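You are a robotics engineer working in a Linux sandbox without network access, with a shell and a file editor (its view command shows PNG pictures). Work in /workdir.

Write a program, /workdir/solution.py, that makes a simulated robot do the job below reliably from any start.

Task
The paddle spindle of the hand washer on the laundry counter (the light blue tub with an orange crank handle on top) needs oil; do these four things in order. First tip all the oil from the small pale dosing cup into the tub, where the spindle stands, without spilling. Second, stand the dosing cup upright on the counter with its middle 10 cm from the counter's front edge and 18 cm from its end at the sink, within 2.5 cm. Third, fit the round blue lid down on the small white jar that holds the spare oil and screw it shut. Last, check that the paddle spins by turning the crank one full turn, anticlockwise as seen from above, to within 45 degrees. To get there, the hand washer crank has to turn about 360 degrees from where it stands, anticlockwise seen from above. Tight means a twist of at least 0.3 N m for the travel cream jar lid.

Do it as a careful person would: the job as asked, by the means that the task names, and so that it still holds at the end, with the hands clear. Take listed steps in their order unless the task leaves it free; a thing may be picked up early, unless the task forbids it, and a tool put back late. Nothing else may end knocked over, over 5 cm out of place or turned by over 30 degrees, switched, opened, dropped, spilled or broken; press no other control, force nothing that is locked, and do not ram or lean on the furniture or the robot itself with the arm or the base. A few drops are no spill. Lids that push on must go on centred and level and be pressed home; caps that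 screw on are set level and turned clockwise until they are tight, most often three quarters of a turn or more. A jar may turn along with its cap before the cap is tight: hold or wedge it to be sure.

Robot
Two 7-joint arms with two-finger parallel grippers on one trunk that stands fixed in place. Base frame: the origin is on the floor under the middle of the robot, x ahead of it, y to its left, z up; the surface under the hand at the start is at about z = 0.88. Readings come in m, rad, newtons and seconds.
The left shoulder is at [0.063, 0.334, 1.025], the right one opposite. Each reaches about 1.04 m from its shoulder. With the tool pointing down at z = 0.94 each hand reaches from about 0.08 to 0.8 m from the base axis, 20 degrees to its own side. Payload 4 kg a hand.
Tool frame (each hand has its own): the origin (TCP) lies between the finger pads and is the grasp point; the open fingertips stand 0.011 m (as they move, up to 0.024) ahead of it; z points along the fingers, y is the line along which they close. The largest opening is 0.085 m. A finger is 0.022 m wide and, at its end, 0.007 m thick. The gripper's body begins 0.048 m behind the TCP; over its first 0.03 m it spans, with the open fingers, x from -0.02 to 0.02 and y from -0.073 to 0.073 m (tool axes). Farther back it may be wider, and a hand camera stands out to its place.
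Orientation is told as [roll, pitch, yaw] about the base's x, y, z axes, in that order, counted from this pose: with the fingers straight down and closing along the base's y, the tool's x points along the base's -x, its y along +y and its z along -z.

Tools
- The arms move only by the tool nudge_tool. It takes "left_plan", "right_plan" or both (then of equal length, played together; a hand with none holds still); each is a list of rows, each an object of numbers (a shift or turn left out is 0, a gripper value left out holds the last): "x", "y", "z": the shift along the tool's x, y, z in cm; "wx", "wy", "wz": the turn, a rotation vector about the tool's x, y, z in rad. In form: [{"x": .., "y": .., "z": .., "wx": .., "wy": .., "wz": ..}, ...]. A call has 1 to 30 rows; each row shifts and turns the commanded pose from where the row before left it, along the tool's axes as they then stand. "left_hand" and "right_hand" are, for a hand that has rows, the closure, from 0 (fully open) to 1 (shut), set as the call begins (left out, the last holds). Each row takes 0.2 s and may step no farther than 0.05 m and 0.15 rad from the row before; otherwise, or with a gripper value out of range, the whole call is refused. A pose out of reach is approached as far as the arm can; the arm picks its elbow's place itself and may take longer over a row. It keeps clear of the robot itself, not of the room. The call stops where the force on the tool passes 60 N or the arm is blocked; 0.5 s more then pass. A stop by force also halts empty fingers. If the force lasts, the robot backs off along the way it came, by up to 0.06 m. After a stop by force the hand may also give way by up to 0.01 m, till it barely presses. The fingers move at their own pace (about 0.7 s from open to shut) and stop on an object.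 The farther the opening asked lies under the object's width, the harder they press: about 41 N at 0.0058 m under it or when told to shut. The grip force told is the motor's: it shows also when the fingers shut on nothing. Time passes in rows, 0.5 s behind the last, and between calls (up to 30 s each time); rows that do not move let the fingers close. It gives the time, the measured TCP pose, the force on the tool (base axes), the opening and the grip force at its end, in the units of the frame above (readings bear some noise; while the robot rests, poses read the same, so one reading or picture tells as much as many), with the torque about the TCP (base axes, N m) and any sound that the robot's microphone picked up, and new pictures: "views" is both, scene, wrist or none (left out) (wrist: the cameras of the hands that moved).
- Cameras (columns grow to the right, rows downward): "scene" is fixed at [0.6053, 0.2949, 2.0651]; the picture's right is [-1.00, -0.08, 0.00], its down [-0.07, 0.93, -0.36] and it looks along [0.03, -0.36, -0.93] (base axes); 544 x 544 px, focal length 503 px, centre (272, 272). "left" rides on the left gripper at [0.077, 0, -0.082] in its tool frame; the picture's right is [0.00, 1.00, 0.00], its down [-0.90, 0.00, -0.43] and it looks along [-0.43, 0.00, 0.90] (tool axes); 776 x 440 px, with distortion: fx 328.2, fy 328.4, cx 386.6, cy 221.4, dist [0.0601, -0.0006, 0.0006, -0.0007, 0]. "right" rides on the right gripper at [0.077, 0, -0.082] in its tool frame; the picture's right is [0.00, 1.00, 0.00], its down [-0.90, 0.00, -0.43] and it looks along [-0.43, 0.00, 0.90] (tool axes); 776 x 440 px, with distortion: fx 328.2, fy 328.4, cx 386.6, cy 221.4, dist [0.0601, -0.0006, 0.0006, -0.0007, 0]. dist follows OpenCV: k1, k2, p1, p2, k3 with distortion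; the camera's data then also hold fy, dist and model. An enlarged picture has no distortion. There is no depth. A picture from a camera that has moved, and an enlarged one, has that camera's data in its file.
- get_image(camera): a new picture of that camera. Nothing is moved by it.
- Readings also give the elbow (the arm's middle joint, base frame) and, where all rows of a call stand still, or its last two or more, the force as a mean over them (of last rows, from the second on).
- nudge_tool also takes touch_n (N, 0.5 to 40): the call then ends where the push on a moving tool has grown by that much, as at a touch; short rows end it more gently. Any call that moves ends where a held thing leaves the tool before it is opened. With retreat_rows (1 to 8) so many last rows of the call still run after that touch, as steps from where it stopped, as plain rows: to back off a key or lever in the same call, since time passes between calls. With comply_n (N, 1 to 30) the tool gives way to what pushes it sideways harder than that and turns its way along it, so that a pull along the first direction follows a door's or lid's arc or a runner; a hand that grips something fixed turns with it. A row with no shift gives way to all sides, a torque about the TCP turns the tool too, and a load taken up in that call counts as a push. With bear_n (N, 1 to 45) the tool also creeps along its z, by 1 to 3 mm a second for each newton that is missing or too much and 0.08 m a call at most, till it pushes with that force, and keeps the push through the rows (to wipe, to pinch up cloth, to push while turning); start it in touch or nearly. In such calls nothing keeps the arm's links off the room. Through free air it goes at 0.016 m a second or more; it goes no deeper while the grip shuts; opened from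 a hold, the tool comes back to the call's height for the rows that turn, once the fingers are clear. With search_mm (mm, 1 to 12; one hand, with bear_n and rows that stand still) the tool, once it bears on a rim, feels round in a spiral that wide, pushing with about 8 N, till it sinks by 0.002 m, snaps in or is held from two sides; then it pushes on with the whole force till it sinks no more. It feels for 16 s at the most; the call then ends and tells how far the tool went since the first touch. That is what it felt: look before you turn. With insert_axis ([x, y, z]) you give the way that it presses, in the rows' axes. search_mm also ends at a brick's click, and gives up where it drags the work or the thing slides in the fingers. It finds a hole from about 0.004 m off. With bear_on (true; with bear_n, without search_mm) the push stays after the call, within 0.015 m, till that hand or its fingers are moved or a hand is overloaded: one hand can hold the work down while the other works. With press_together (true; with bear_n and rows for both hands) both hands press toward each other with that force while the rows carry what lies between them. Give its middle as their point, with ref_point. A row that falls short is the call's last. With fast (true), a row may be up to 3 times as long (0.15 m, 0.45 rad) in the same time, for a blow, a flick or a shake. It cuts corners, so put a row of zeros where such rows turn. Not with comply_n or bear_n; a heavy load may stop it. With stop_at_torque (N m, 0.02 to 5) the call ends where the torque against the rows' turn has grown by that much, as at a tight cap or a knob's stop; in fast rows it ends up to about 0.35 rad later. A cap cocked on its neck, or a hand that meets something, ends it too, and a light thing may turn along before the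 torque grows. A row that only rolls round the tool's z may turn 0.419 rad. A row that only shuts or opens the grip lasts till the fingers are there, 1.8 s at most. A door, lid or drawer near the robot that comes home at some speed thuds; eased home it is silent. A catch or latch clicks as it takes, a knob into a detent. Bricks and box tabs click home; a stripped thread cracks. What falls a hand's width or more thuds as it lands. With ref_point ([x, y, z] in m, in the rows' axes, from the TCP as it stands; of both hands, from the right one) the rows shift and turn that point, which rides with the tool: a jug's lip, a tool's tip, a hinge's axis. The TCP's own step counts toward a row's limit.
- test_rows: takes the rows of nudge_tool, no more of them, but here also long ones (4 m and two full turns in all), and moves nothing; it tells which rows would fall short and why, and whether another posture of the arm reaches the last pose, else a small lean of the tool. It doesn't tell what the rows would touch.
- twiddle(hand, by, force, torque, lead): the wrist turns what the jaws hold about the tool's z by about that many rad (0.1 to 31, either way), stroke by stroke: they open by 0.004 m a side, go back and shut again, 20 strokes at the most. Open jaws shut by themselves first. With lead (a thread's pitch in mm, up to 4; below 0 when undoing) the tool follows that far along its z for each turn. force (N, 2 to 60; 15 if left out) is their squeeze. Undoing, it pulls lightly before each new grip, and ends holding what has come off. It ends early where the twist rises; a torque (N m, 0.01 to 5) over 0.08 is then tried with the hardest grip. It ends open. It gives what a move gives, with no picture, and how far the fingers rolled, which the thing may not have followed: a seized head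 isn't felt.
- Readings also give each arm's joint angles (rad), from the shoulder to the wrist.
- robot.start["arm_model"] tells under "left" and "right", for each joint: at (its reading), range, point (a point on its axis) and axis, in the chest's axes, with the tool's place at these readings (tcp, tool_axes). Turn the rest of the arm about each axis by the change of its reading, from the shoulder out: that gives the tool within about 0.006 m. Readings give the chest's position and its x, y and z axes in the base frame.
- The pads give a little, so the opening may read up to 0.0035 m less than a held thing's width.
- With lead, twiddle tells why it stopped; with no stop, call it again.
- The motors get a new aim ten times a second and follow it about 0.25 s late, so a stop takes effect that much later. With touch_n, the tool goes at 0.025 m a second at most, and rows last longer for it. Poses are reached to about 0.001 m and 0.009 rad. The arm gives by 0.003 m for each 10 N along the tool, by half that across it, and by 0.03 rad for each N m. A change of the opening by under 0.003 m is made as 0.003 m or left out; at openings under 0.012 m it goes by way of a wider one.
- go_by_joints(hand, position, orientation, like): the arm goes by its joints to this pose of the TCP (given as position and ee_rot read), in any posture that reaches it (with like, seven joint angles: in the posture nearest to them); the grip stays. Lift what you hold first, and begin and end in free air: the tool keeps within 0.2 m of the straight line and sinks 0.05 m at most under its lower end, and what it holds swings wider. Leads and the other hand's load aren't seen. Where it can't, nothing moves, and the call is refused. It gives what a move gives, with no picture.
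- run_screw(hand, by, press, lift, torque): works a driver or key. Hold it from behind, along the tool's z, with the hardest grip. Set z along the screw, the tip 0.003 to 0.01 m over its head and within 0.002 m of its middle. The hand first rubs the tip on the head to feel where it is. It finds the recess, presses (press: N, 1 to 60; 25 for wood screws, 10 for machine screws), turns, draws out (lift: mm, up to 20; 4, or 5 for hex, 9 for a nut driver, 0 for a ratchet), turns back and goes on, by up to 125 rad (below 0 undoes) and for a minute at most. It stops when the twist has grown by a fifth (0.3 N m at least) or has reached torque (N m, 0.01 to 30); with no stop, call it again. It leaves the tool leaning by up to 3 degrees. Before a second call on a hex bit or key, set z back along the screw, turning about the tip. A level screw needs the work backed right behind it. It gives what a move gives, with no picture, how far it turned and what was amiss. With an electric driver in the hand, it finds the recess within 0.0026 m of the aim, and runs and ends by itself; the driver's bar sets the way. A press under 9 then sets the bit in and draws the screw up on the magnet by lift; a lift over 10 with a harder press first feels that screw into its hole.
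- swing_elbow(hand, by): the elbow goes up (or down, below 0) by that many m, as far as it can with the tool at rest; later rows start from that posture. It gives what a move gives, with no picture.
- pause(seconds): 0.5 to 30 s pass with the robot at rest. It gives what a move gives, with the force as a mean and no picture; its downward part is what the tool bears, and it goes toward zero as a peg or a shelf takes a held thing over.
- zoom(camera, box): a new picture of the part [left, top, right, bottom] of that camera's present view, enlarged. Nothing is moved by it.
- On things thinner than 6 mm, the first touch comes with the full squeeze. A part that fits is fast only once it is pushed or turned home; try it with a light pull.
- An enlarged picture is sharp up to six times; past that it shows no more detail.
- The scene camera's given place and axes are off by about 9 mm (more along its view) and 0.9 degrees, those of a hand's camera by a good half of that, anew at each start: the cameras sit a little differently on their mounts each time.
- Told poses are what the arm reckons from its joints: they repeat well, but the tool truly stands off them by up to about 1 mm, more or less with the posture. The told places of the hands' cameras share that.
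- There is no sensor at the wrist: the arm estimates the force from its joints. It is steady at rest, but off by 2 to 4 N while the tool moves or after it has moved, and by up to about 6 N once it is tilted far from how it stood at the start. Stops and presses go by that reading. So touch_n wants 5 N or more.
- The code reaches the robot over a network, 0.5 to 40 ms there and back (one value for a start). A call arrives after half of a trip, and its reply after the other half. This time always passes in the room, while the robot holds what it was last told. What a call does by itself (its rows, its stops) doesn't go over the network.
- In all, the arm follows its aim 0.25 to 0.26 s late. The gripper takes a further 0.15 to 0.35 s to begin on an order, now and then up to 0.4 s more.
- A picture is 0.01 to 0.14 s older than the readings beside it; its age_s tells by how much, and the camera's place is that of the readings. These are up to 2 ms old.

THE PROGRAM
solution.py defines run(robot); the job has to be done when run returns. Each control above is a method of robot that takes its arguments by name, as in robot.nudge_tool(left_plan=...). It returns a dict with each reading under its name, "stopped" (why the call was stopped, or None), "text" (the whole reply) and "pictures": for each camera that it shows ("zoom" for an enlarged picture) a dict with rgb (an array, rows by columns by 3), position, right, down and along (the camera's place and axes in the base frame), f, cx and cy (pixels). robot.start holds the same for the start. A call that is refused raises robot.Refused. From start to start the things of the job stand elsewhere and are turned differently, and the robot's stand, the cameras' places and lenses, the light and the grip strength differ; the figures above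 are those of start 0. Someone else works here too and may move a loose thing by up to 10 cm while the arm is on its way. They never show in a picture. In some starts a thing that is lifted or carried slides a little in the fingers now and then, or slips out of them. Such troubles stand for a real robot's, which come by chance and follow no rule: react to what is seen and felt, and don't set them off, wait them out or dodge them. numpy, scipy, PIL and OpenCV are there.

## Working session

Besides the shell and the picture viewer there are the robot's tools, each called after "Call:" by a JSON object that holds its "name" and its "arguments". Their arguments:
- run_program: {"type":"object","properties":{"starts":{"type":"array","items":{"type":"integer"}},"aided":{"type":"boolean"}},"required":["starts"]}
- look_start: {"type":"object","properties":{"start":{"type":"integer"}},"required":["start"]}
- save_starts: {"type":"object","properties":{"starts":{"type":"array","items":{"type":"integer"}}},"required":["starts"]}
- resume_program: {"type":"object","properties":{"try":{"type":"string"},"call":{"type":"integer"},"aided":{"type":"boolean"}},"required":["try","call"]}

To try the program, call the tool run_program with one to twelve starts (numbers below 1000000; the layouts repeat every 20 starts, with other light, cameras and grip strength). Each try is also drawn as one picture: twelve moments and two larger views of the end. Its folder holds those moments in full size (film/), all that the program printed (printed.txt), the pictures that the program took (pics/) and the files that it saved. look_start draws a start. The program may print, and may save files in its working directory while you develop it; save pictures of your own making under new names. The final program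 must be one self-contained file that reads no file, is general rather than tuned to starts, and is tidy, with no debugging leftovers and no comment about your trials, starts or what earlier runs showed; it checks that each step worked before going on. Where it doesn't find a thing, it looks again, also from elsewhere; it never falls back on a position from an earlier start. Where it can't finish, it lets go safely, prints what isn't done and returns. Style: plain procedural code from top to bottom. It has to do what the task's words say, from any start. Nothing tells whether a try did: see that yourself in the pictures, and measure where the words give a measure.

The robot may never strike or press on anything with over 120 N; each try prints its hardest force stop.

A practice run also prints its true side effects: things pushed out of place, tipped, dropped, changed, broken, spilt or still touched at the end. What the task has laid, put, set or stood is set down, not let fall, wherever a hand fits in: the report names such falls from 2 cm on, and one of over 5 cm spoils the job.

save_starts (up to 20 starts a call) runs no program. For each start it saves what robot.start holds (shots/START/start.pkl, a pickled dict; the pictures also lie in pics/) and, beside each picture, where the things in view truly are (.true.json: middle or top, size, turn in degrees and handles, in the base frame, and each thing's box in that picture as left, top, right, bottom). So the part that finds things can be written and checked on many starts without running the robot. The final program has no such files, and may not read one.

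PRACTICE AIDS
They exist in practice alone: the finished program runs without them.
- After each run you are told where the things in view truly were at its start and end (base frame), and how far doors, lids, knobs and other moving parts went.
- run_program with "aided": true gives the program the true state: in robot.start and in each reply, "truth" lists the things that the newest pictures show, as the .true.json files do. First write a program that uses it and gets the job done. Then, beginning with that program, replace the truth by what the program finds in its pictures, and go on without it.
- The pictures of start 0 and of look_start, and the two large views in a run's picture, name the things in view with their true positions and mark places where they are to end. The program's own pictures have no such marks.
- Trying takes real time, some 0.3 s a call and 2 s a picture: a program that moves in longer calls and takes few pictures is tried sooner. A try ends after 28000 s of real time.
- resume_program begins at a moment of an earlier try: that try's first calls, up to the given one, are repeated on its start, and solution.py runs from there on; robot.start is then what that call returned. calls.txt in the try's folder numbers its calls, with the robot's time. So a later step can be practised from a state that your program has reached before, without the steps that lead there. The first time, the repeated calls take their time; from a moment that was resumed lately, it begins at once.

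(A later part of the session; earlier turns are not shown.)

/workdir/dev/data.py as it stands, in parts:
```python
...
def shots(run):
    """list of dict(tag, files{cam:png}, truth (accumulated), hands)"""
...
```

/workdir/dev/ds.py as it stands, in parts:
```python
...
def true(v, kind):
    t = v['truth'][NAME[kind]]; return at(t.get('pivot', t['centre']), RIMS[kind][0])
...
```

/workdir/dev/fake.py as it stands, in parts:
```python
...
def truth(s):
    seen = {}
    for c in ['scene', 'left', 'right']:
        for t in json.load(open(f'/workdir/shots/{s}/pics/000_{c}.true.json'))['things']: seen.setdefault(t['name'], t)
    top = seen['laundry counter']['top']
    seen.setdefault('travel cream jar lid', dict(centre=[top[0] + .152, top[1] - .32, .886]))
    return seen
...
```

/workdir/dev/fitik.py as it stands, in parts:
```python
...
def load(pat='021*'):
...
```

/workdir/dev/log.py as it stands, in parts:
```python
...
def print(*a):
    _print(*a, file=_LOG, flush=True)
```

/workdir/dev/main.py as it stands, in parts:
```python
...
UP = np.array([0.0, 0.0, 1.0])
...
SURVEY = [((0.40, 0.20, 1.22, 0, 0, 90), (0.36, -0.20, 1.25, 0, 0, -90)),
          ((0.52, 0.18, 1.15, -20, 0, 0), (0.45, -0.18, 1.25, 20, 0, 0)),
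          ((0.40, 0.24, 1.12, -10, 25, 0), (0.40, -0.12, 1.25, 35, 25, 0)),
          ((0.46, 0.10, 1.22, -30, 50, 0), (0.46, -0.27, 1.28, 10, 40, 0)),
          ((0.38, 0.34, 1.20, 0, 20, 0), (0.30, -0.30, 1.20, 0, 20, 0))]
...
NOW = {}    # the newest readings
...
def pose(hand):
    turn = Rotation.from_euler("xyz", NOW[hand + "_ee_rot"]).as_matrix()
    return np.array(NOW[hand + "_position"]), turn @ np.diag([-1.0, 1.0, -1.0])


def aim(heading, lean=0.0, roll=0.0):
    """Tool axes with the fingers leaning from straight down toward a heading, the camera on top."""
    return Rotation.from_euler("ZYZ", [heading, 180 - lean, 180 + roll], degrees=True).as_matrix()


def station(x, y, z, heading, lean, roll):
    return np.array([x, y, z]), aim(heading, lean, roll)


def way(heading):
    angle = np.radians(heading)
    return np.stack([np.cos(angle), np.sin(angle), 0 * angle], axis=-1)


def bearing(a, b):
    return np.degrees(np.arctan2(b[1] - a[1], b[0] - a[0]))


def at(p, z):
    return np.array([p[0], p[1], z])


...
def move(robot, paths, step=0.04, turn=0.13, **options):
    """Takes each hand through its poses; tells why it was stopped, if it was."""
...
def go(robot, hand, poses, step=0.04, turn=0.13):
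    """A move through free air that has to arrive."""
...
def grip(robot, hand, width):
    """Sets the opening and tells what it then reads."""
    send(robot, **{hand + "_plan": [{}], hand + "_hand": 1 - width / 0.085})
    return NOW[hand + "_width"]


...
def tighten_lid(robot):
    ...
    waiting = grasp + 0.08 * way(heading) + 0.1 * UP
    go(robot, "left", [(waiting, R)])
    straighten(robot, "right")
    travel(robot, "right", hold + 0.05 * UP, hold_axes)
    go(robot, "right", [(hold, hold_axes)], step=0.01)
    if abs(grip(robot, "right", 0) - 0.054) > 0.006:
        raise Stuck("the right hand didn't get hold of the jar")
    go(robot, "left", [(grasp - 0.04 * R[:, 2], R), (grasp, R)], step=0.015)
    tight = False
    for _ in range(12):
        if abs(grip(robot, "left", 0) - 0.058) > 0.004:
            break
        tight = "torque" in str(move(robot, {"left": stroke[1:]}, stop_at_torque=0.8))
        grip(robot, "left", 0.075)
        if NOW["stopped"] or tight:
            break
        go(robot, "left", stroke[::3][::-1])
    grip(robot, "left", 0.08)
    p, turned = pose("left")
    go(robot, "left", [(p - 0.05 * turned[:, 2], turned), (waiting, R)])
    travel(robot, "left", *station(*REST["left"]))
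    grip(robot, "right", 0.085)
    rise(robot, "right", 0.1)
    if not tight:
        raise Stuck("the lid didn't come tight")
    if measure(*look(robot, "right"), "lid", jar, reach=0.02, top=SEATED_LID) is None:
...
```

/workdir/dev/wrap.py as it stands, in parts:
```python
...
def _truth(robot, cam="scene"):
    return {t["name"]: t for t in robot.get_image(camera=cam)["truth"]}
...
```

```bash
cd /workdir; cat dev/wrap.py; cat dev/x1.py; cat dev/show.sh; cat dev/e13.py
```

```text
# ================= development wrapper
import json as _json, inspect as _inspect, time as _time
_LOG = open("log.txt", "w"); _TRUTH = open("truth.jsonl", "w"); _T = {}; _CALLS = open("calls.jsonl", "w")
np.set_printoptions(precision=4, suppress=True, linewidth=200)
def _log(*a): print(*a, file=_LOG, flush=True)
_STEPS = ("survey", "search", "look_at_washer", "pick_up", "set_down", "pour_oil", "stand_cup", "start_lid", "tighten_lid", "close_jar", "turn_crank", "let_go", "free_cup", "straighten", "experiment")
def _where():
    for f in _inspect.stack(0):
        if f.function in _STEPS: return f"{f.function}:{f.lineno}"
    return "?"
class _Robot:
    def __init__(self, robot): self._r = robot; self.start = robot.start; self.Refused = robot.Refused; self.n = 0; self._rec(robot.start, "start")
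    def _rec(self, r, tag):
        for t in r.get("truth") or []:
            old = _T.get(t["name"])
            if old and "centre" in t and t["name"] not in ("hand washer crank",) and np.linalg.norm(np.array(t["centre"]) - old["centre"]) > 0.006: _log("   MOVED", t["name"], old["centre"], "->", t["centre"], t.get("tilt"))
            _T[t["name"]] = t
        if r.get("pictures"):
            _TRUTH.write(_json.dumps(dict(tag=tag, time=r.get("time"), truth=r.get("truth"), cams={k: list(map(float, v["position"])) for k, v in r["pictures"].items()},
                hands={h: [r[h + "_position"], r[h + "_ee_rot"], r[h + "_width"]] for h in ("left", "right")})) + "\n"); _TRUTH.flush()
    def __getattr__(self, name):
        def call(**kw):
            r = getattr(self._r, name)(**kw); self.n += 1; tag = _where()
            if name in ("get_image", "zoom"): return r
            if name == "test_rows": _log(self.n, tag, "test_rows", r["text"][:150].replace("\n", " ")); return r
            _CALLS.write(_json.dumps(dict(name=name, tag=tag, kw=kw, r={k: v for k, v in r.items() if k not in ("pictures", "truth", "text")}), default=lambda a: np.asarray(a).tolist()) + "\n"); _CALLS.flush()
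            ex = " | ".join(l for l in r["text"].split("\n") if not l.startswith(("time", "left_", "right_", "chest")) and "joints allow" not in l)
            opts = {k: (len(v) if k.endswith("plan") else np.round(v, 3).tolist() if not isinstance(v, str) else v) for k, v in kw.items()}
            for h in ("left", "right"):
                if h + "_plan" in kw or name != "nudge_tool":
                    _log(self.n, tag, h[0], f"t{r['time']}", r[h + "_position"], "q", str(np.round(r[h + "_joint angles"], 1).tolist()).replace(" ", ""), "F", r[h + "_ft_force"], "M", r[h + "_moment"], "w", r[h + "_width"], r[h + "_finger_force"], str(opts).replace("'", "").replace("_plan", ""), ex[:160])
            self._rec(r, tag.split(":")[0])
            return r
        return call
_NAME = {"cup": "dosing cup", "jar": "travel cream jar", "lid": "travel cream jar lid", "tub": "hand washer crank"}
def _err(kind, p):
    t = _T.get(_NAME.get(kind))
    return "" if t is None or p is None else "ERR " + str(np.round((p[:2] - t.get("pivot", t["centre"])[:2]) * 1000, 1))
def _spy(name, fmt):
    f = globals()[name]
    def g(*a, **k):
        t0 = _time.time(); r = f(*a, **k)
        try: _log("  >", name, fmt(a, r), f"{_time.time() - t0:.1f}s")
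        except Exception as e: _log("  >", name, "spy failed", e)
        return r
    globals()[name] = g
_spy("find_ring", lambda a, r: f"{a[1]} {r} {_err(a[1], r)}")
_spy("fit_ring", lambda a, r: f"{a[1]} {r[0]} r {r[1]:.4f} fit {r[2]:.2f} {_err(a[1], r[0])}")
_spy("calibrate", lambda a, r: f"{r} {MOUNT}")
_spy("tie_points", lambda a, r: len(r))
_spy("held_lid", lambda a, r: r)
_spy("oil_in_cup", lambda a, r: r)
_spy("free_grip", lambda a, r: f"{r[0]:.0f} off {r[0] - bearing(SHOULDER[a[0]], a[1]):.0f} lean {r[1]} clear {clearance(HAND, a[1], aim(*r, a[3]), a[5]):.3f}")
_spy("plan_pour", lambda a, r: [round(float(p[2]), 2) for p, _ in r[::2]])
def _washer(a, r):
    k = _T.get("hand washer crank")
    return f"{r} crank {PLACE.get('crank')} bridge {PLACE.get('bridge')} " + (f"TRUE {bearing(k['pivot'], k['handles'][0]) % 360:.0f} {(_T['hand washer']['yaw'] + 90) % 360}" if k else "")
_spy("find_washer", _washer)
_spy("find_counter", lambda a, r: f"{r} {PLACE.get('corner')} {PLACE.get('inward')} " + (f"TRUE {np.array(_T['laundry counter']['top'][:2]) - [.148, .75]}" if "laundry counter" in _T else ""))
def _truth(robot, cam="scene"):
    return {t["name"]: t for t in robot.get_image(camera=cam)["truth"]}
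_run = run
def run(robot):
    robot = _Robot(robot)
    try: (experiment if "experiment" in globals() else _run)(robot)
    except Exception:
        import traceback; t = traceback.format_exc(); _log(t); print("CRASH", t.strip().split("\n")[-1])

def experiment(robot):
    NOW.update(robot.start)
    grasp, R = pose("left")
    def mz():
        r = robot.pause(seconds=1); return np.array([r["left_moment"][2], r["right_moment"][2]])
    y = lambda T: (T["travel cream jar lid"]["yaw"] - T["travel cream jar"]["yaw"]) % 360 - 360
    w = lambda a, n: send(robot, left_plan=[dict(zip(("wx", "wy", "wz"), (R.T @ UP * -np.radians(a) / n).tolist()))] * n, ref_point=[0, 0, 0.018])
    print(y(_truth(robot, "left")))
    for k in range(4):
        w(40, 20); txt = [l for l in NOW["text"].split("\n") if not l.startswith(("time", "left_", "right_", "chest"))]
        m0 = mz(); T = _truth(robot, "left"); grip(robot, "left", 0.075); m1 = mz(); w(-40, 8); grip(robot, "left", 0)
        print(k, "diff", m0 - m1, "jar", T["travel cream jar"]["yaw"], "rel", y(T), NOW["right_width"], txt)
    grip(robot, "left", 0.08); grip(robot, "right", 0.085); rise(robot, "left", .06)
#!/bin/bash
# show.sh RUN [regex] : compact log
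grep -E "${2:-.}" /workdir/runs/$1/log.txt | sed -E 's/ M \[[^]]*\]//; s/the commanded pose is now the measured one//; s/the force on the tool changed by as much as was asked/touch/; s/ 0\.[0-9]s$//' | cut -c1-${3:-200}

T = {}
def see(robot, r, tag):
    for t in r.get("truth", []):
        old = T.get(t["name"])
        if old and "centre" in t and np.linalg.norm(np.array(t["centre"]) - old["centre"]) > 0.004:
            print("   MOVED", tag, t["name"], old["centre"], "->", t["centre"], t.get("tilt"))
        T[t["name"]] = t
    import json
    with open("truth.jsonl", "a") as f:
        f.write(json.dumps(dict(tag=tag, time=r.get("time"), truth=r.get("truth"), cams={k: list(map(float, v["position"])) for k, v in r["pictures"].items()},
            hands={h: [NOW[h + "_position"], NOW[h + "_ee_rot"], NOW[h + "_width"]] for h in ("left", "right")})) + "\n")

def both(robot, left, right, views=None, **kw):
    a, b = rows_through(*pose("left"), left), rows_through(*pose("right"), right)
    n = max(len(a), len(b)) + 1
    a, b = a + [{}] * (n - len(a)), b + [{}] * (n - len(b))
    for i in range(0, n, 30):
        k = dict(kw, views=views) if views and i + 30 >= n else kw
        r = note(robot.nudge_tool(left_plan=a[i:i + 30], right_plan=b[i:i + 30], **k))
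    show("left", r, "both"); show("right", r, "both")
    return r

def at(name):
    return np.array(T[name]["centre"]) * [1, 1, 0]

def washer():
    k = T["hand washer crank"]; piv = np.array(k["pivot"])
    return dict(centre=piv * [1, 1, 0], crank=bearing(piv, k["handles"][0]), bridge=T["hand washer"]["yaw"] + 90)

def wind(robot, hand, q7):
    d = (q7 - NOW[hand + "_joint angles"][6]) * (1 if hand == "left" else -1)
    n = int(abs(d) / 0.3) + 1
    r = note(robot.nudge_tool(**{hand + "_plan": [{"wz": d / n}] * n})); show(hand, r, "wind")


def shift(robot, hand, v, n=1, **kw):
    s = pose(hand)[1].T @ v * 100 / n
    return note(robot.nudge_tool(**{hand + "_plan": [dict(x=s[0], y=s[1], z=s[2])] * n}, **kw))

def run(robot):
    note(robot.start); see(robot, robot.start, "start")
    both(robot, [([0.40, 0.20, 1.22], aim(0, 0, 90)), ([0.45, 0.25, 1.15], aim(-40, 20))], [([0.36, -0.2, 1.25], aim(0, 0, -90)), ([0.38, -0.12, 1.15], aim(20, 25))])
    cup = at("dosing cup"); sock = at("blue sock")
    h = bearing(sock, cup)
    g = cup + 0.913 * UP; R = aim(h - 90, 40)
    Rr = aim(h + 10, 58); pin = cup - 0.06 * way(h) + 0.893 * UP; tip = pin - 0.022 * Rr[:, 2]
    move(robot, "left", [(g + 0.1 * UP, R), (g, R)], step=0.02, tag="cup at")
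    grip(robot, "left", 0.0)
    move(robot, "right", [(tip + 0.1 * UP - 0.08 * way(h), Rr), (tip + 0.02 * UP - 0.03 * way(h), Rr), (tip + 0.01 * UP, Rr)], tag="pin low", right_hand=0.45)
    move(robot, "right", [(tip - 0.015 * UP, Rr)], step=0.002, touch_n=8, tag="pin")
    shift(robot, "right", -0.006 * UP)
    grip(robot, "right", 0.0); note(robot.pause(seconds=1))
    shift(robot, "right", 0.006 * UP, 2)
    move(robot, "left", [(g + 0.02 * UP - 0.008 * way(h), R), (g + 0.04 * UP - 0.02 * way(h), R)], step=0.006, tag="over")
    for k in range(14):
        r = shift(robot, "left", 0.008 * UP, 2, **({"views": "wrist"} if k % 2 else {}))
        see(robot, r, "pull")
        f = np.array(NOW["left_ft_force"])
        print("up", k, f, NOW["right_ft_force"], NOW["left_width"], NOW["right_width"], T["dosing cup"]["tilt"], r["stopped"])
        if np.linalg.norm(f) > 28 and k % 2:
            for a in (0.35, -0.7, 0.35):
                w = pose("left")[1].T @ UP * a / 6
                r = note(robot.nudge_tool(left_plan=[dict(wx=w[0], wy=w[1], wz=w[2])] * 6))
                print("up  twist", NOW["left_ft_force"], r["stopped"])
        if np.linalg.norm(f) > 50 or r["stopped"]: break
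    see(robot, robot.get_image(camera="right"), "end")
    see(robot, robot.get_image(camera="left"), "end2")
```

```bash
cd /workdir/dev; python - <<'EOF'
s = open('main.py').read()
old = s[s.index("    tight = False\n    for _ in range(12):"):s.index('        go(robot, "left", stroke[::3][::-1])\n')]
new = '''    tight, firm_strokes = False, 0
    for _ in range(12):
        if abs(grip(robot, "left", 0) - 0.058) > 0.004:
            break
        stopped = move(robot, {"left": stroke[1:]}, stop_at_torque=0.8)
        twist = NOW["left_moment"][2]
        grip(robot, "left", 0.075)
        firm_strokes += twist - NOW["left_moment"][2] > 0.3  # in a weak hold the jar slips before the stop
        tight = "torque" in str(stopped) or firm_strokes > 1
        if stopped or tight:
            break
'''
open('main.py','w').write(s.replace(old, new))
EOF
python - <<'EOF'
import json,glob
for f in sorted(glob.glob('/workdir/runs/02*/calls.jsonl')):
    C=[json.loads(l) for l in open(f)]
    out=[]
    for a,b in zip(C,C[1:]):
        if a['tag'].startswith('move') or a['kw'].get('stop_at_torque')==0.8:
            out.append((round(a['r']['left_moment'][2]-b['r']['left_moment'][2],2), 'stop' if a['r']['stopped'] else None, a['r']['left_finger_force']))
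    print(f.split('/')[3], out)
EOF
ls /workdir/runs; ls /workdir/shots | head -30; ls /workdir/shots/8 /workdir/shots/8/pics; cat /workdir/dev/data.py
```

```text
021_start13 []
021_start14 [(0.41, None, 20.0), (-0.05, 'stop', 20.1)]
021_start18 []
021_start3 [(0.06, 'stop', 42.8)]
023_start38 [(0.15, 'stop', 42.4)]
024_start26 [(0.09, 'stop', 43.2)]
024_start31 [(0.09, 'stop', 34.6)]
024_start33 [(0.04, 'stop', 31.5)]
024_start36 [(0.17, None, 22.8), (0.0, 'stop', 22.7)]
024_start39 [(-0.03, 'stop', 26.1)]
025_start36 []
026_start36 []
027_start36 []
028_start26 []
002_start0
003_start0
004_start0
005_start0
006_start0
007_start17
007_start2
007_start8
008_start1
008_start10
008_start15
008_start3
008_start4
008_start5
008_start6
008_start7
008_start9
009_start15
009_start8
009_start9
010_start15
010_start9
011_start15
011_start9
012_start15
012_start9
013_start15
013_start9
014_start15
014_start9
015_start15
015_start9
016_start15
016_start9
017_start15
017_start9
018_start11
018_start12
019_start11
020_start11
021_start13
021_start14
021_start18
021_start3
023_start38
024_start26
024_start31
024_start33
024_start36
024_start39
025_start36
026_start36
027_start36
028_start26
0
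1
10
11
12
13
14
15
16
17
18
19
2
3
4
5
6
7
8
9
/workdir/shots/8:
pics
start.pkl

/workdir/shots/8/pics:
000_left.json
000_left.png
000_left.true.json
000_right.json
000_right.png
000_right.true.json
000_scene.json
000_scene.png
000_scene.true.json
import json, glob, os, numpy as np, cv2
def pic(png):
    c = json.load(open(png.replace('.png', '.json')))
    c = {k: (np.array(v) if isinstance(v, list) else v) for k, v in c.items()}
    c['rgb'] = cv2.imread(png)[..., ::-1].copy(); c['file'] = png
    return c
def shots(run):
    """list of dict(tag, files{cam:png}, truth (accumulated), hands)"""
    js = {f: json.load(open(f)) for f in sorted(glob.glob(run + '/pics/*.json')) if not f.endswith('.true.json')}
    out, T, used = [], {}, set()
    for l in open(run + '/truth.jsonl'):
        e = json.loads(l); files = {}
        for cam, p in e['cams'].items():
            for f, c in js.items():
                if f not in used and f.endswith('_' + cam + '.json') and np.abs(np.array(c['position']) - p).max() < 2e-4:
                    files[cam] = f.replace('.json', '.png'); used.add(f); break
        for t in e['truth'] or []: T[t['name']] = t
        out.append(dict(tag=e['tag'], files=files, truth=dict(T), seen=[t['name'] for t in e['truth'] or []], hands=e['hands']))
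    return out
def f(run, tag, cam='left', k=0):
    return [s for s in shots(run) if s['tag'] == tag][k]['files'][cam]
if __name__ == '__main__':
    import sys
    from mont import mont
    a = sys.argv
    files = []
    for spec in a[4:]:
        r, tag, *rest = spec.split(':')
        files.append(f('/workdir/runs/' + r, tag, rest[0] if rest else 'left', int(rest[1]) if len(rest) > 1 else 0))
    mont(a[1], files, int(a[2]), int(a[3]))
```

```bash
cd /workdir/dev; for r in 009_start8 017_start9 017_start15 016_start9 015_start9; do echo $r; python -c "
import json
print([json.loads(l)['tag'] for l in open('/workdir/runs/$r/truth.jsonl')])"; done; python - <<'EOF'
import json
for s in range(20):
    T={}
    for c in ('scene','left','right'):
        d=json.load(open(f'/workdir/shots/{s}/pics/000_{c}.true.json'))
        d = d if isinstance(d,list) else d.get('things',d)
        for t in d: T[t['name']]=t
    if s==8: print(T['blue sock'], T['dosing cup'])
    if 'dosing cup' in T and 'blue sock' in T:
        print(s, [round(a-b,3) for a,b in zip(T['dosing cup']['centre'],T['blue sock']['centre'])], T['dosing cup'].get('tilt'), T['blue sock']['centre'])
EOF
```

```text
009_start8
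['start', 'pin high', 'press', 'cup at', 'pull', 'pull', 'pull', 'pull', 'pull', 'pull', 'pull', 'pull', 'freed', 'unpin', 'up', 'end']
017_start9
['start', 'pull', 'pull', 'pull', 'pull', 'pull', 'pull', 'pull', 'pull', 'pull', 'pull', 'end', 'end2']
017_start15
['start', 'pull', 'pull', 'pull', 'pull', 'pull', 'pull', 'pull', 'pull', 'pull', 'pull', 'pull', 'pull', 'pull', 'pull', 'end', 'end2']
016_start9
['start', 'pinched', 'taut', 'pull', 'pull', 'pull', 'end']
015_start9
['start', 'up', 'roll', 'roll', 'roll', 'shake', 'shake']
0 [-0.103, -0.231, 0.025] 0 [0.478, 0.035, 0.883]
1 [0.021, -0.274, 0.025] 0 [0.378, 0.085, 0.883]
2 [-0.108, 0.061, 0.025] 0 [0.378, 0.085, 0.883]
3 [-0.119, -0.144, 0.025] 0 [0.428, 0.085, 0.883]
4 [-0.058, 0.051, 0.025] 0 [0.478, 0.085, 0.883]
5 [0.018, -0.271, 0.025] 0 [0.428, 0.085, 0.883]
6 [-0.11, -0.236, 0.025] 0 [0.478, 0.085, 0.883]
7 [0.063, -0.204, 0.025] 0 [0.428, 0.085, 0.883]
{'name': 'blue sock', 'centre': [0.429, 0.136, 0.883], 'corners': [[0.354, 0.065, 0.883], [0.414, 0.022, 0.883], [0.475, 0.218, 0.883], [0.419, 0.235, 0.883]], 'top_z': 0.892, 'own_corners': [[0.477, 0.21, 0.883], [0.419, 0.235, 0.883], [0.354, 0.065, 0.883], [0.414, 0.022, 0.883]], 'lies_open': 1.0, 'box': [481, 119, 644, 217]} {'name': 'dosing cup', 'centre': [0.498, 0.119, 0.911], 'size': [0.056, 0.056, 0.055], 'yaw': 109.0, 'tilt': 10, 'foot_top_z': [0.878, 0.944], 'box': [526, 209, 581, 258]}
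8 [0.069, -0.017, 0.028] 10 [0.429, 0.136, 0.883]
9 [0.073, -0.016, 0.028] 9 [0.429, 0.084, 0.883]
10 [-0.121, -0.296, 0.025] 0 [0.428, 0.085, 0.883]
11 [-0.074, 0.057, 0.025] 0 [0.428, 0.085, 0.883]
12 [-0.017, -0.135, 0.025] 0 [0.478, 0.135, 0.883]
13 [0.021, -0.175, 0.025] 0 [0.378, 0.135, 0.883]
14 [-0.092, 0.027, 0.025] 0 [0.428, 0.035, 0.883]
15 [0.071, 0.027, 0.026] 4 [0.428, 0.135, 0.883]
16 [-0.117, -0.185, 0.025] 0 [0.378, 0.035, 0.883]
17 [0.091, -0.175, 0.025] 0 [0.378, 0.085, 0.883]
18 [-0.124, 0.058, 0.025] 0 [0.378, 0.085, 0.883]
19 [0.077, -0.045, 0.025] 0 [0.378, 0.135, 0.883]
```

```bash
cd /workdir/dev; python data.py /tmp/m.png 2 776 "009_start8:pin high:left" "009_start8:cup at:left" "017_start9:pull:right:0" "017_start9:pull:right:4" "015_start9:up:right" "015_start9:roll:right:2" 2>&1 | tail -3; cat e12.py | sed -n '/^def run/,$p'
```

```text
    return [s for s in shots(run) if s['tag'] == tag][k]['files'][cam]
           ~~~~~~~~~~~~~~~~~~~~~~~~~~~~~~~~~~~~~~~~~~~~~~~~~~~~~~^^^^^
KeyError: 'left'
def run(robot):
    note(robot.start); see(robot, robot.start, "start")
    both(robot, [([0.40, 0.20, 1.22], aim(0, 0, 90)), ([0.45, 0.25, 1.15], aim(-40, 20))], [([0.36, -0.2, 1.25], aim(0, 0, -90)), ([0.38, -0.12, 1.15], aim(20, 25))])
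    cup = at("dosing cup"); sock = at("blue sock")
    h = bearing(sock, cup)
    g = cup + 0.911 * UP + 0.002 * way(h); R = aim(h, -25)
    Rr = aim(h, 50); pin = cup - 0.06 * way(h) + 0.893 * UP; tip = pin - 0.022 * Rr[:, 2]
    move(robot, "left", [(g + 0.1 * UP, R), (g, R)], step=0.02, tag="cup at")
    grip(robot, "left", 0.0)
    move(robot, "right", [(tip + 0.1 * UP - 0.08 * way(h), Rr), (tip + 0.02 * UP - 0.03 * way(h), Rr), (tip + 0.01 * UP, Rr)], tag="pin low", right_hand=0.55)
    move(robot, "right", [(tip - 0.015 * UP, Rr)], step=0.002, touch_n=8, tag="pin")
    shift(robot, "right", -0.004 * UP)
    see(robot, grip(robot, "right", 0.0, views="wrist"), "pinched")
    shift(robot, "right", 0.014 * UP, 2)
    shift(robot, "left", 0.008 * UP, 2)
    f0 = np.array(NOW["left_ft_force"])
    L = 0.039
    for k in range(8):
        r = shift(robot, "right", -0.003 * way(h)); L += 0.003
        f = np.array(NOW["left_ft_force"]) - f0
        print("out", f, NOW["right_ft_force"])
        if np.linalg.norm(f) > 3.5: break
    see(robot, robot.get_image(camera="right"), "taut")
    p, _ = pose("right"); E = p + L * way(h)
    ray = lambda a: np.sin(np.radians(a)) * UP - np.cos(np.radians(a)) * way(h)
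    move(robot, "right", [(E + (L - 0.006) * ray(a), Rr) for a in range(0, 61, 10)], step=0.005, tag="arc")
    for k in range(14):
        r = shift(robot, "right", 0.005 * ray(60), 2, views="wrist")
        see(robot, r, "pull")
        f = np.array(NOW["left_ft_force"]) - f0
        print("up", k, f, NOW["right_ft_force"], T["dosing cup"]["tilt"])
        if T["dosing cup"]["tilt"] > 22: break
    see(robot, robot.get_image(camera="left"), "end")
```

View /tmp/m.png

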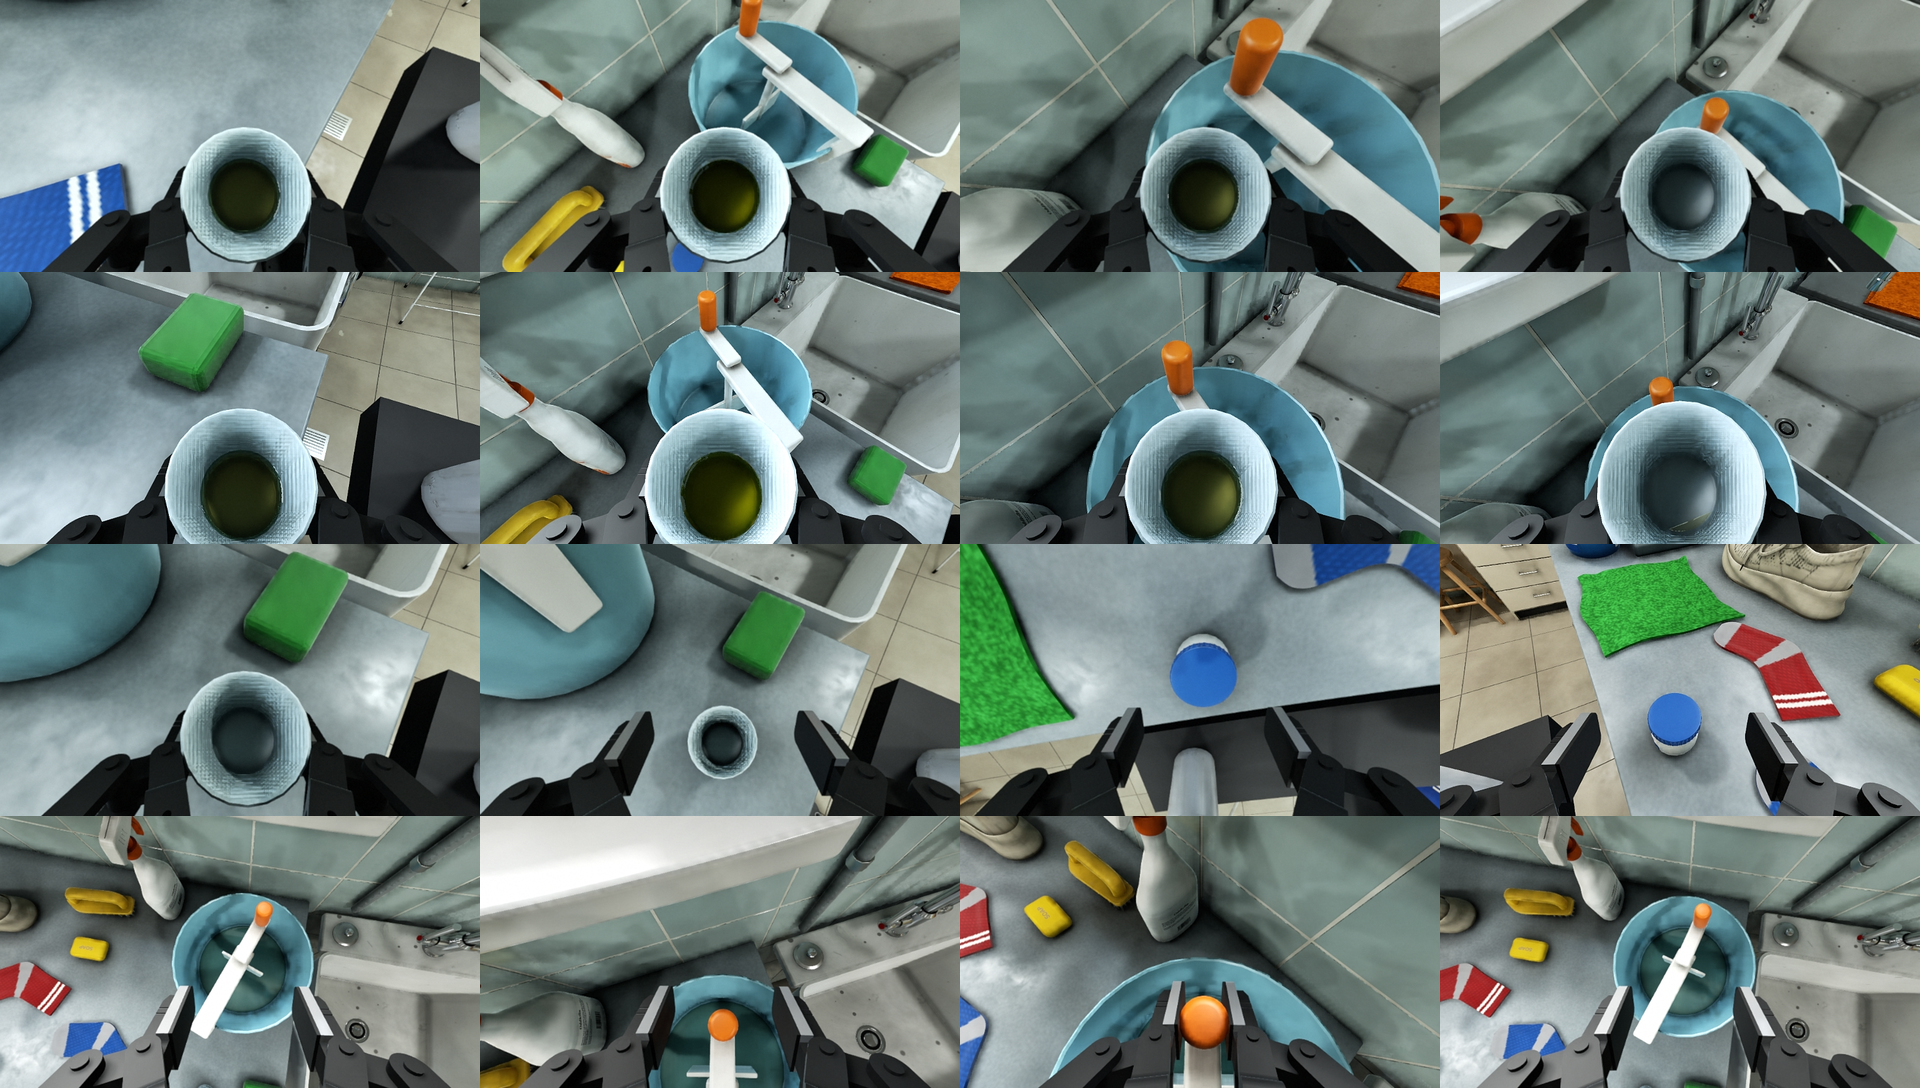

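```bash
cd /workdir/dev; python - <<'EOF'
from data import *
for r in ("009_start8","017_start9","015_start9","016_start9"):
    print(r,[(s['tag'],list(s['files'])) for s in shots('/workdir/runs/'+r)])
EOF
python data.py /tmp/m.png 2 776 "009_start8:pin high:right" "017_start9:pull:left:0" "016_start9:taut:right" "016_start9:pull:right:1" "015_start9:up:right" "015_start9:roll:right:2" 2>&1 | tail -3
```

```text
009_start8 [('start', ['scene', 'right', 'left']), ('pin high', ['right']), ('press', ['right']), ('cup at', ['left']), ('pull', []), ('pull', ['left']), ('pull', []), ('pull', ['left']), ('pull', []), ('pull', ['left']), ('pull', []), ('pull', ['left']), ('freed', ['right']), ('unpin', ['right']), ('up', ['left']), ('end', ['right'])]
017_start9 [('start', ['scene', 'right', 'left']), ('pull', []), ('pull', ['left']), ('pull', []), ('pull', ['left']), ('pull', []), ('pull', ['left']), ('pull', []), ('pull', ['left']), ('pull', []), ('pull', ['left']), ('end', ['right']), ('end2', ['left'])]
015_start9 [('start', ['scene', 'right', 'left']), ('up', ['left']), ('roll', ['left']), ('roll', ['left']), ('roll', ['left']), ('shake', ['scene', 'left']), ('shake', ['scene', 'left'])]
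016_start9 [('start', ['scene', 'right', 'left']), ('pinched', ['right']), ('taut', ['right']), ('pull', ['right']), ('pull', ['right']), ('pull', ['right']), ('end', ['left'])]
    return [s for s in shots(run) if s['tag'] == tag][k]['files'][cam]
           ~~~~~~~~~~~~~~~~~~~~~~~~~~~~~~~~~~~~~~~~~~~~~~~~~~~~~~^^^^^
KeyError: 'left'
```

```bash
cd /workdir/dev; python data.py /tmp/m.png 2 776 "009_start8:pin high:right" "017_start9:pull:left:1" "016_start9:taut:right" "016_start9:pull:right:1" "015_start9:up:left" "015_start9:roll:left:2" 2>&1 | tail -3; cat /workdir/runs/016_start9/printed.txt | grep -E "^(out|up)" | head -20;  sed -n '/^def run/,$p' e11.py; sed -n '/^def run/,$p' e10.py
```

```text
def run(robot):
    note(robot.start); see(robot, robot.start, "start")
    both(robot, [([0.40, 0.20, 1.22], aim(0, 0, 90)), ([0.45, 0.25, 1.15], aim(-40, 20))], [([0.36, -0.2, 1.25], aim(0, 0, -90)), ([0.36, -0.3, 1.25], aim(20, 25))])
    cup = at("dosing cup")
    g = cup + 0.913 * UP; R = aim(-25, 58)
    move(robot, "left", [(g + 0.1 * UP, R), (g, R)], step=0.02, tag="cup at")
    grip(robot, "left", 0.0)
    g = np.array([0.6, 0.08, 1.25])
    see(robot, move(robot, "left", [(cup + 1.15 * UP, R), (g, R)], step=0.03, views="wrist"), "up")
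    for k in (1, 2, 3):
        see(robot, move(robot, "left", [(g, aim(-25, 58 + 55 * s, 172 * s)) for s in np.linspace((k - 1) / 3, k / 3, 5)[1:]], turn=0.1, views="wrist"), "roll")
        print(T["blue sock"]["centre"], T["dosing cup"]["tilt"])
    for k in range(2):
        R = pose("left")[1]; s = R.T @ UP * 4
        rows = [dict(x=a * s[0], y=a * s[1], z=a * s[2]) for a in (-1, 1) * 6]
        see(robot, note(robot.nudge_tool(left_plan=rows, views="both")), "shake")
        print(T["blue sock"]["centre"], T["dosing cup"]["tilt"])
def run(robot):
    note(robot.start); see(robot, robot.start, "start")
    both(robot, [([0.40, 0.20, 1.22], aim(0, 0, 90)), ([0.45, 0.25, 1.15], aim(-40, 20))], [([0.36, -0.2, 1.25], aim(0, 0, -90)), ([0.38, -0.12, 1.15], aim(20, 25))])
    cup = at("dosing cup"); sock = at("blue sock")
    h = bearing(sock, cup)
    g = cup + 0.911 * UP; R = aim(h - 90, 45)
    Rr = aim(h + 10, 50); pin = cup - 0.065 * way(h) + 0.893 * UP; tip = pin - 0.022 * Rr[:, 2]
    move(robot, "left", [(g + 0.1 * UP, R), (g, R)], step=0.02, tag="cup at")
    grip(robot, "left", 0.0)
    move(robot, "right", [(tip + 0.1 * UP - 0.08 * way(h), Rr), (tip + 0.02 * UP - 0.03 * way(h), Rr), (tip + 0.01 * UP, Rr)], tag="pin low", right_hand=0.55)
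    move(robot, "right", [(tip - 0.015 * UP, Rr)], step=0.002, touch_n=8, tag="pin")
    p, _ = pose("right")
    s = Rr.T @ (-0.4 * UP)
    r = note(robot.nudge_tool(right_plan=[dict(x=s[0], y=s[1], z=s[2])])); show("right", r, "press")
    see(robot, grip(robot, "right", 0.0, views="wrist"), "pinched")
    s = Rr.T @ (0.7 * UP)
    note(robot.nudge_tool(right_plan=[dict(x=s[0], y=s[1], z=s[2])]))
    s = Rr.T @ (-0.3 * way(h))
    for k in range(1, 16):
        r = note(robot.nudge_tool(right_plan=[dict(x=s[0], y=s[1], z=s[2])] * 2, left_plan=[{}] * 2, **({"views": "wrist"} if k % 3 == 0 else {})))
        see(robot, r, "pull"); show("right", r, "pull")
        print("     left F", NOW["left_ft_force"], NOW["left_width"], T["blue sock"]["centre"], T["dosing cup"]["tilt"])
        if np.linalg.norm(NOW["right_ft_force"]) > 50 or r["stopped"]: break
    for k in range(2):
        r = note(robot.pause(seconds=10)); show("right", r, "creep")
    see(robot, grip(robot, "right", 0.04, views="wrist"), "let go")
    see(robot, move(robot, "right", [(pose("right")[0] + 0.05 * UP - 0.03 * way(h), Rr)], views="wrist", tag="unpin"), "unpin")
    see(robot, move(robot, "left", [(pose("left")[0] + 0.06 * UP, R)], step=0.01, views="wrist", tag="up"), "up")
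    see(robot, robot.get_image(camera="right"), "end")
```

View /tmp/m.png

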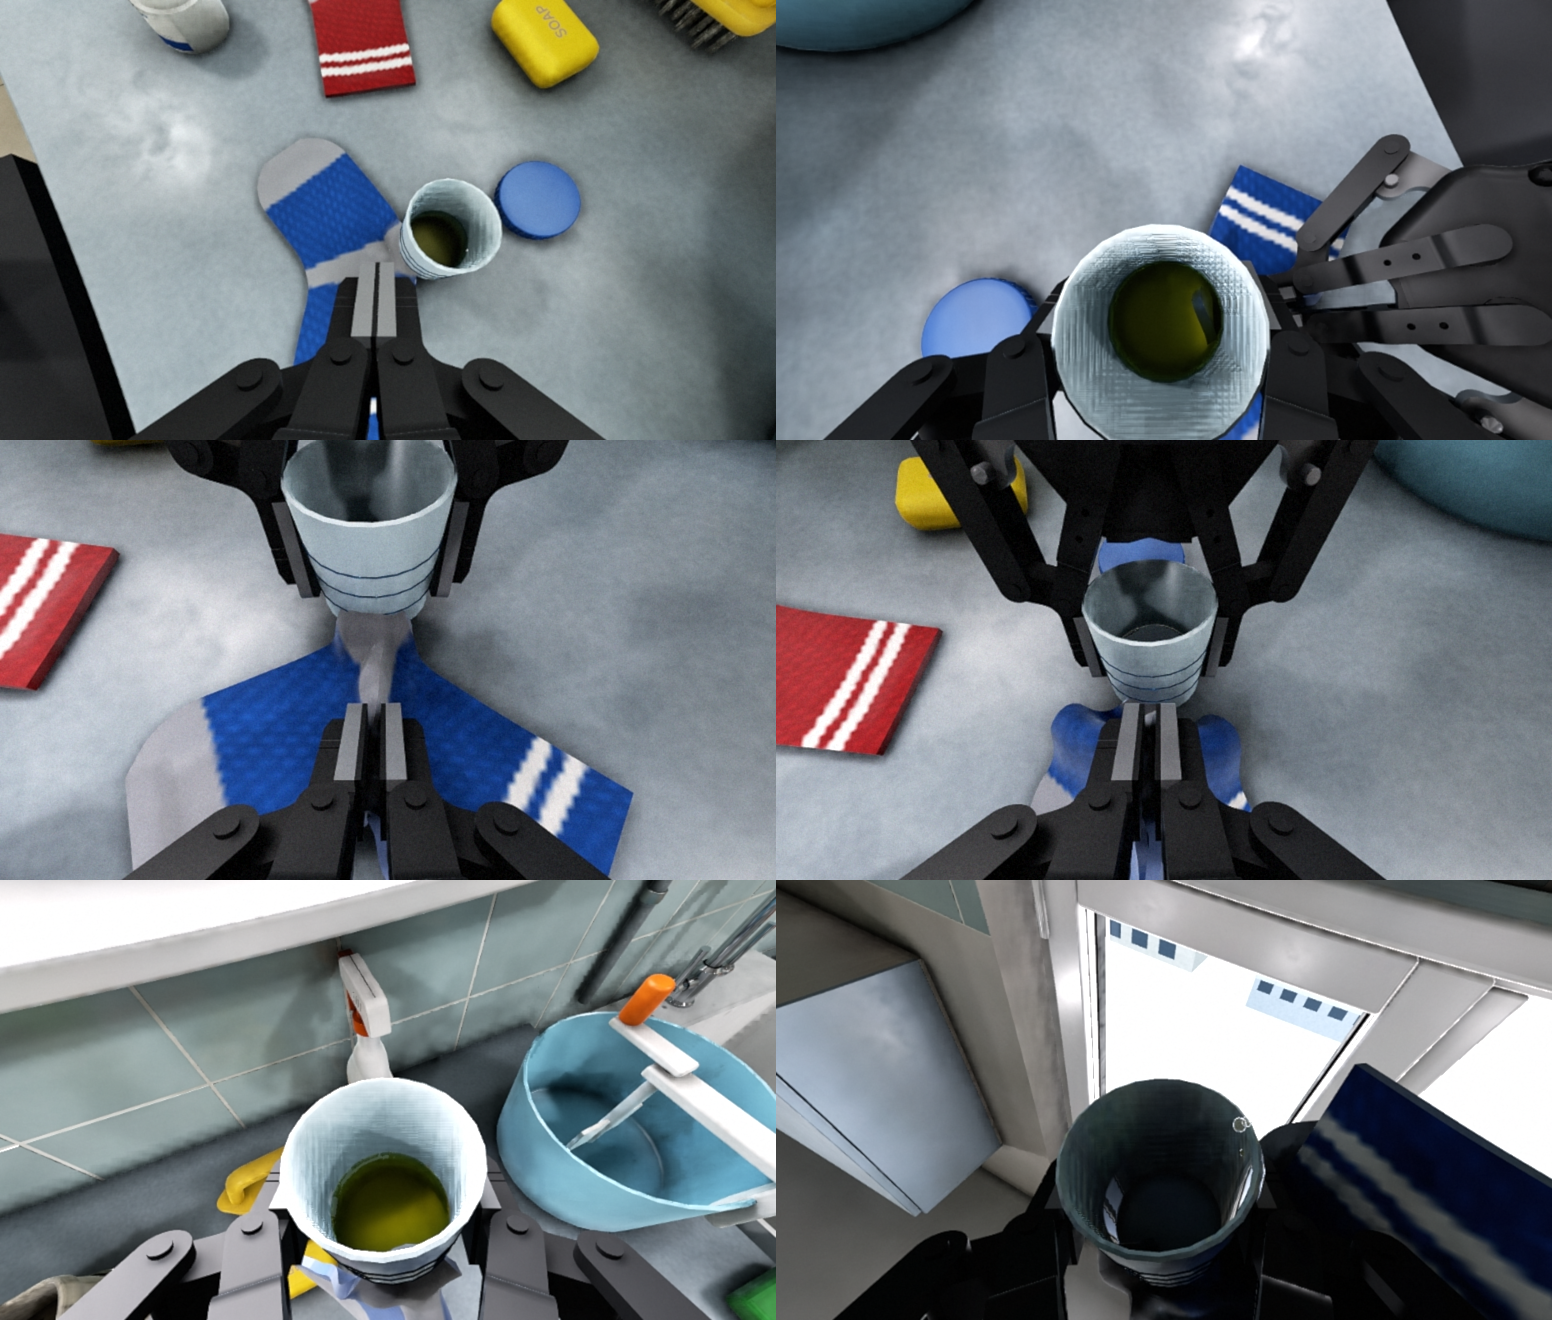

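```bash
cd /workdir/dev; cat > x2.py <<'EOF'

def tilted(p, R, edge, h, angle):
    turn = Rotation.from_rotvec(np.radians(angle) * way(h - 90)).as_matrix()
    return edge + turn @ (p - edge), turn @ R

def state(robot, tag):
    T = _truth(robot, "right"); s, c = T.get("blue sock", {}), T.get("dosing cup", {})
    print(tag, "F", NOW["left_ft_force"], "w", NOW["left_width"], "cup", c.get("centre"), c.get("tilt"), "sock", s.get("centre"), s.get("top_z"))

def experiment(robot):
    NOW.update(robot.start)
    move(robot, {"left": [station(*SURVEY[0][0]), station(0.5, 0.2, 1.15, -20, 10, 0)], "right": [station(*SURVEY[0][1]), station(0.42, -0.1, 1.15, 50, 40, 0)]})
    T = _truth(robot, "left")
    cup, sock = at(T["dosing cup"]["centre"], 0), at(T["blue sock"]["centre"], 0)
    h = bearing(sock, cup)
    move(robot, {"right": [(cup - 0.13 * way(h + 90) - 0.02 * way(h) + 0.95 * UP, aim(h + 90, 72))]})
    g, R = cup + 0.915 * UP, aim(h, 0)
    go(robot, "left", [(g + 0.08 * UP, R), (g, R)], step=0.02)
    grip(robot, "left", 0)
    state(robot, "gripped")
    edge = cup - 0.019 * way(h) + 0.886 * UP
    last = 0
    for angle in (25, 38, 48):
        move(robot, {"left": [tilted(g, R, edge, h, a) for a in np.linspace(last, angle, 5)[1:]]}); last = angle
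        state(robot, f"tilt {angle}")
        p, R1 = pose("left")
        move(robot, {"left": [(p - 0.02 * UP, R1)]}, step=0.002, touch_n=22)
        state(robot, f"press {pose('left')[0][2] - p[2]:.4f}")
        p, R1 = pose("left")
        move(robot, {"left": [(p + 0.025 * UP, R1)]}, step=0.005)
        state(robot, "lift")
    move(robot, {"left": [(g + 0.05 * UP, R)]}, step=0.01)
    state(robot, "end")
EOF
cat main.py x2.py wrap.py > ../solution.py
```

```text
(no output)
```

Call:
{"name": "run_program", "arguments": {"starts": [9], "aided": true}}

```text
start 9: the program ran to its end; ended at 34 s after 26 calls; force stops 0; side effects: sock blue was pushed out of place; dose cup is still touched; picture: runs/029_start9/film.png
truly, at the start (base frame, m): dosing cup middle [0.502, 0.068, 0.911], turned -159.0 degrees; hand washer middle [0.636, -0.259, 0.98], turned 92.0 degrees; laundry counter top [0.428, 0.38, 0.88], turned -90.0 degrees; travel cream jar middle [0.392, 0.233, 0.903], turned 114.0 degrees; hand washer crank middle [0.663, -0.258, 1.028], turned to -0.0 degrees (shut 0.0, open 360.0); blue sock middle [0.429, 0.084, 0.883], its own corners [[0.479, 0.158, 0.883], [0.42, 0.182, 0.883], [0.352, 0.019, 0.883], [0.409, -0.028, 0.883]], 100% lying open; scouring sponge middle [0.4, -0.32, 0.896]; travel cream jar lid middle [0.58, 0.06, 0.886], turned 90.0 degrees; red sock middle [0.536, 0.304, 0.883], its own corners [[0.557, 0.392, 0.883], [0.494, 0.394, 0.883], [0.486, 0.214, 0.883], [0.555, 0.189, 0.883]], 100% lying open
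truly, at the end (base frame, m): dosing cup middle [0.503, 0.067, 0.964], turned -159.0 degrees; hand washer middle [0.636, -0.259, 0.98], turned 92.0 degrees; laundry counter top [0.428, 0.38, 0.88], turned -90.0 degrees; travel cream jar middle [0.392, 0.233, 0.903], turned 114.0 degrees; hand washer crank middle [0.663, -0.258, 1.028], turned to -0.0 degrees (shut 0.0, open 360.0); blue sock middle [0.454, 0.074, 0.895], its own corners [[0.496, 0.13, 0.884], [0.439, 0.158, 0.883], [0.405, -0.004, 0.883], [0.478, -0.018, 0.883]], 84% lying open; travel cream jar lid middle [0.58, 0.06, 0.886], turned 90.0 degrees; laundry soap bar middle [0.66, 0.17, 0.893], turned 90.0 degrees; red sock middle [0.536, 0.304, 0.883], its own corners [[0.557, 0.392, 0.883], [0.494, 0.394, 0.883], [0.486, 0.214, 0.883], [0.555, 0.189, 0.883]], 100% lying open; scouring sponge middle [0.4, -0.32, 0.896]; scrubbing brush middle [0.78, 0.167, 0.922], turned 95.0 degrees; mould remover spray middle [0.83, 0.0, 1.015], turned -180.0 degrees
truly, parts that move: hand washer crank turns from 0 (shut) to 360 (open) degrees: -0 at the start, -0 to -0 on the way, -0 at the end; top middle laundry counter drawer slides from 0 (shut) to 380 (open) mm: 0 at the start, 0 to 0 on the way, 0 at the end
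gripped F [-0.7, 0.5, -0.4] w 0.0545 cup [0.502, 0.068, 0.911] 8 sock [0.43, 0.085, 0.883] 0.891
tilt 25 F [0.0, -0.2, 0.8] w 0.0545 cup [0.489, 0.07, 0.918] 17 sock [0.43, 0.084, 0.883] 0.895
press -0.0062 F [-0.5, 0.8, 2.6] w 0.0545 cup [0.491, 0.069, 0.912] 14 sock [0.43, 0.084, 0.883] 0.889
lift F [0.7, -1.2, -1.6] w 0.0545 cup [0.491, 0.069, 0.937] 14 sock [0.437, 0.08, 0.885] 0.915
tilt 38 F [0.2, -1.1, 0.6] w 0.0545 cup [0.481, 0.073, 0.919] 27 sock [0.436, 0.079, 0.883] 0.897
press -0.0028 F [0.4, 0.5, 4.9] w 0.0545 cup [0.482, 0.072, 0.916] 27 sock [0.437, 0.077, 0.883] 0.896
lift F [1.5, 0.6, 0.1] w 0.0545 cup [0.482, 0.073, 0.94] 27 sock [0.439, 0.077, 0.885] 0.919
tilt 48 F [0.1, 1.3, 0.0] w 0.0545 cup [0.475, 0.074, 0.918] 36 sock [0.439, 0.077, 0.883] 0.899
press -0.0020 F [-1.4, 1.0, 1.6] w 0.0545 cup [0.476, 0.074, 0.918] 39 sock [0.44, 0.076, 0.883] 0.898
lift F [1.3, 0.6, -1.6] w 0.0545 cup [0.475, 0.074, 0.942] 39 sock [0.441, 0.077, 0.886] 0.922
end F [-0.4, 1.0, 1.0] w 0.0545 cup [0.503, 0.067, 0.964] 10 sock [0.454, 0.074, 0.895] 0.948
```

```bash
cd /workdir/runs/029_start9; ls pics/*.png; grep -E "touch_n" log.txt | cut -c1-260; python - <<'EOF'
import cv2, glob, numpy as np
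fs=sorted(glob.glob('pics/*_right.png'))[1:]
ims=[cv2.resize(cv2.imread(f)[20:300,240:540],None,fx=1.6,fy=1.6,interpolation=cv2.INTER_CUBIC) for f in fs]
while len(ims)%4: ims.append(ims[0]*0)
cv2.imwrite('/tmp/m.png',np.vstack([np.hstack(ims[i:i+4]) for i in range(0,len(ims),4)]))
EOF
```

```text
pics/000_left.png
pics/000_right.png
pics/000_scene.png
pics/003_left.png
pics/008_right.png
pics/010_right.png
pics/013_right.png
pics/015_right.png
pics/017_right.png
pics/020_right.png
pics/022_right.png
pics/024_right.png
pics/027_right.png
pics/029_right.png
pics/031_right.png
9 experiment:840 l t18.5 [0.4917, 0.0688, 0.9145] q [0.9,0.4,0.4,2.0,0.1,0.4,-0.5] F [-0.5, 0.8, 2.6] M [-0.01, 0.16, -0.13] w 0.0545 32.8 {left: 11, touch_n: 22} stopped in row 11 (left hand): the force on the tool changed by as much as was asked; the command
15 experiment:840 l t24.5 [0.482, 0.0717, 0.918] q [1.3,0.4,0.8,2.2,0.2,0.0,-0.7] F [0.4, 0.5, 4.9] M [-0.13, 0.05, -0.06] w 0.0545 32.7 {left: 11, touch_n: 22} stopped in row 10 (left hand): the force on the tool changed by as much as was asked; the commanded
21 experiment:840 l t29.9 [0.4747, 0.0728, 0.9179] q [1.6,0.6,1.0,2.4,0.1,-0.3,-0.7] F [-1.4, 1.0, 1.6] M [-0.19, 0.24, -0.3] w 0.0545 32.7 {left: 11, touch_n: 22} stopped in row 8 (left hand): the force on the tool changed by as much as was asked; the command
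```

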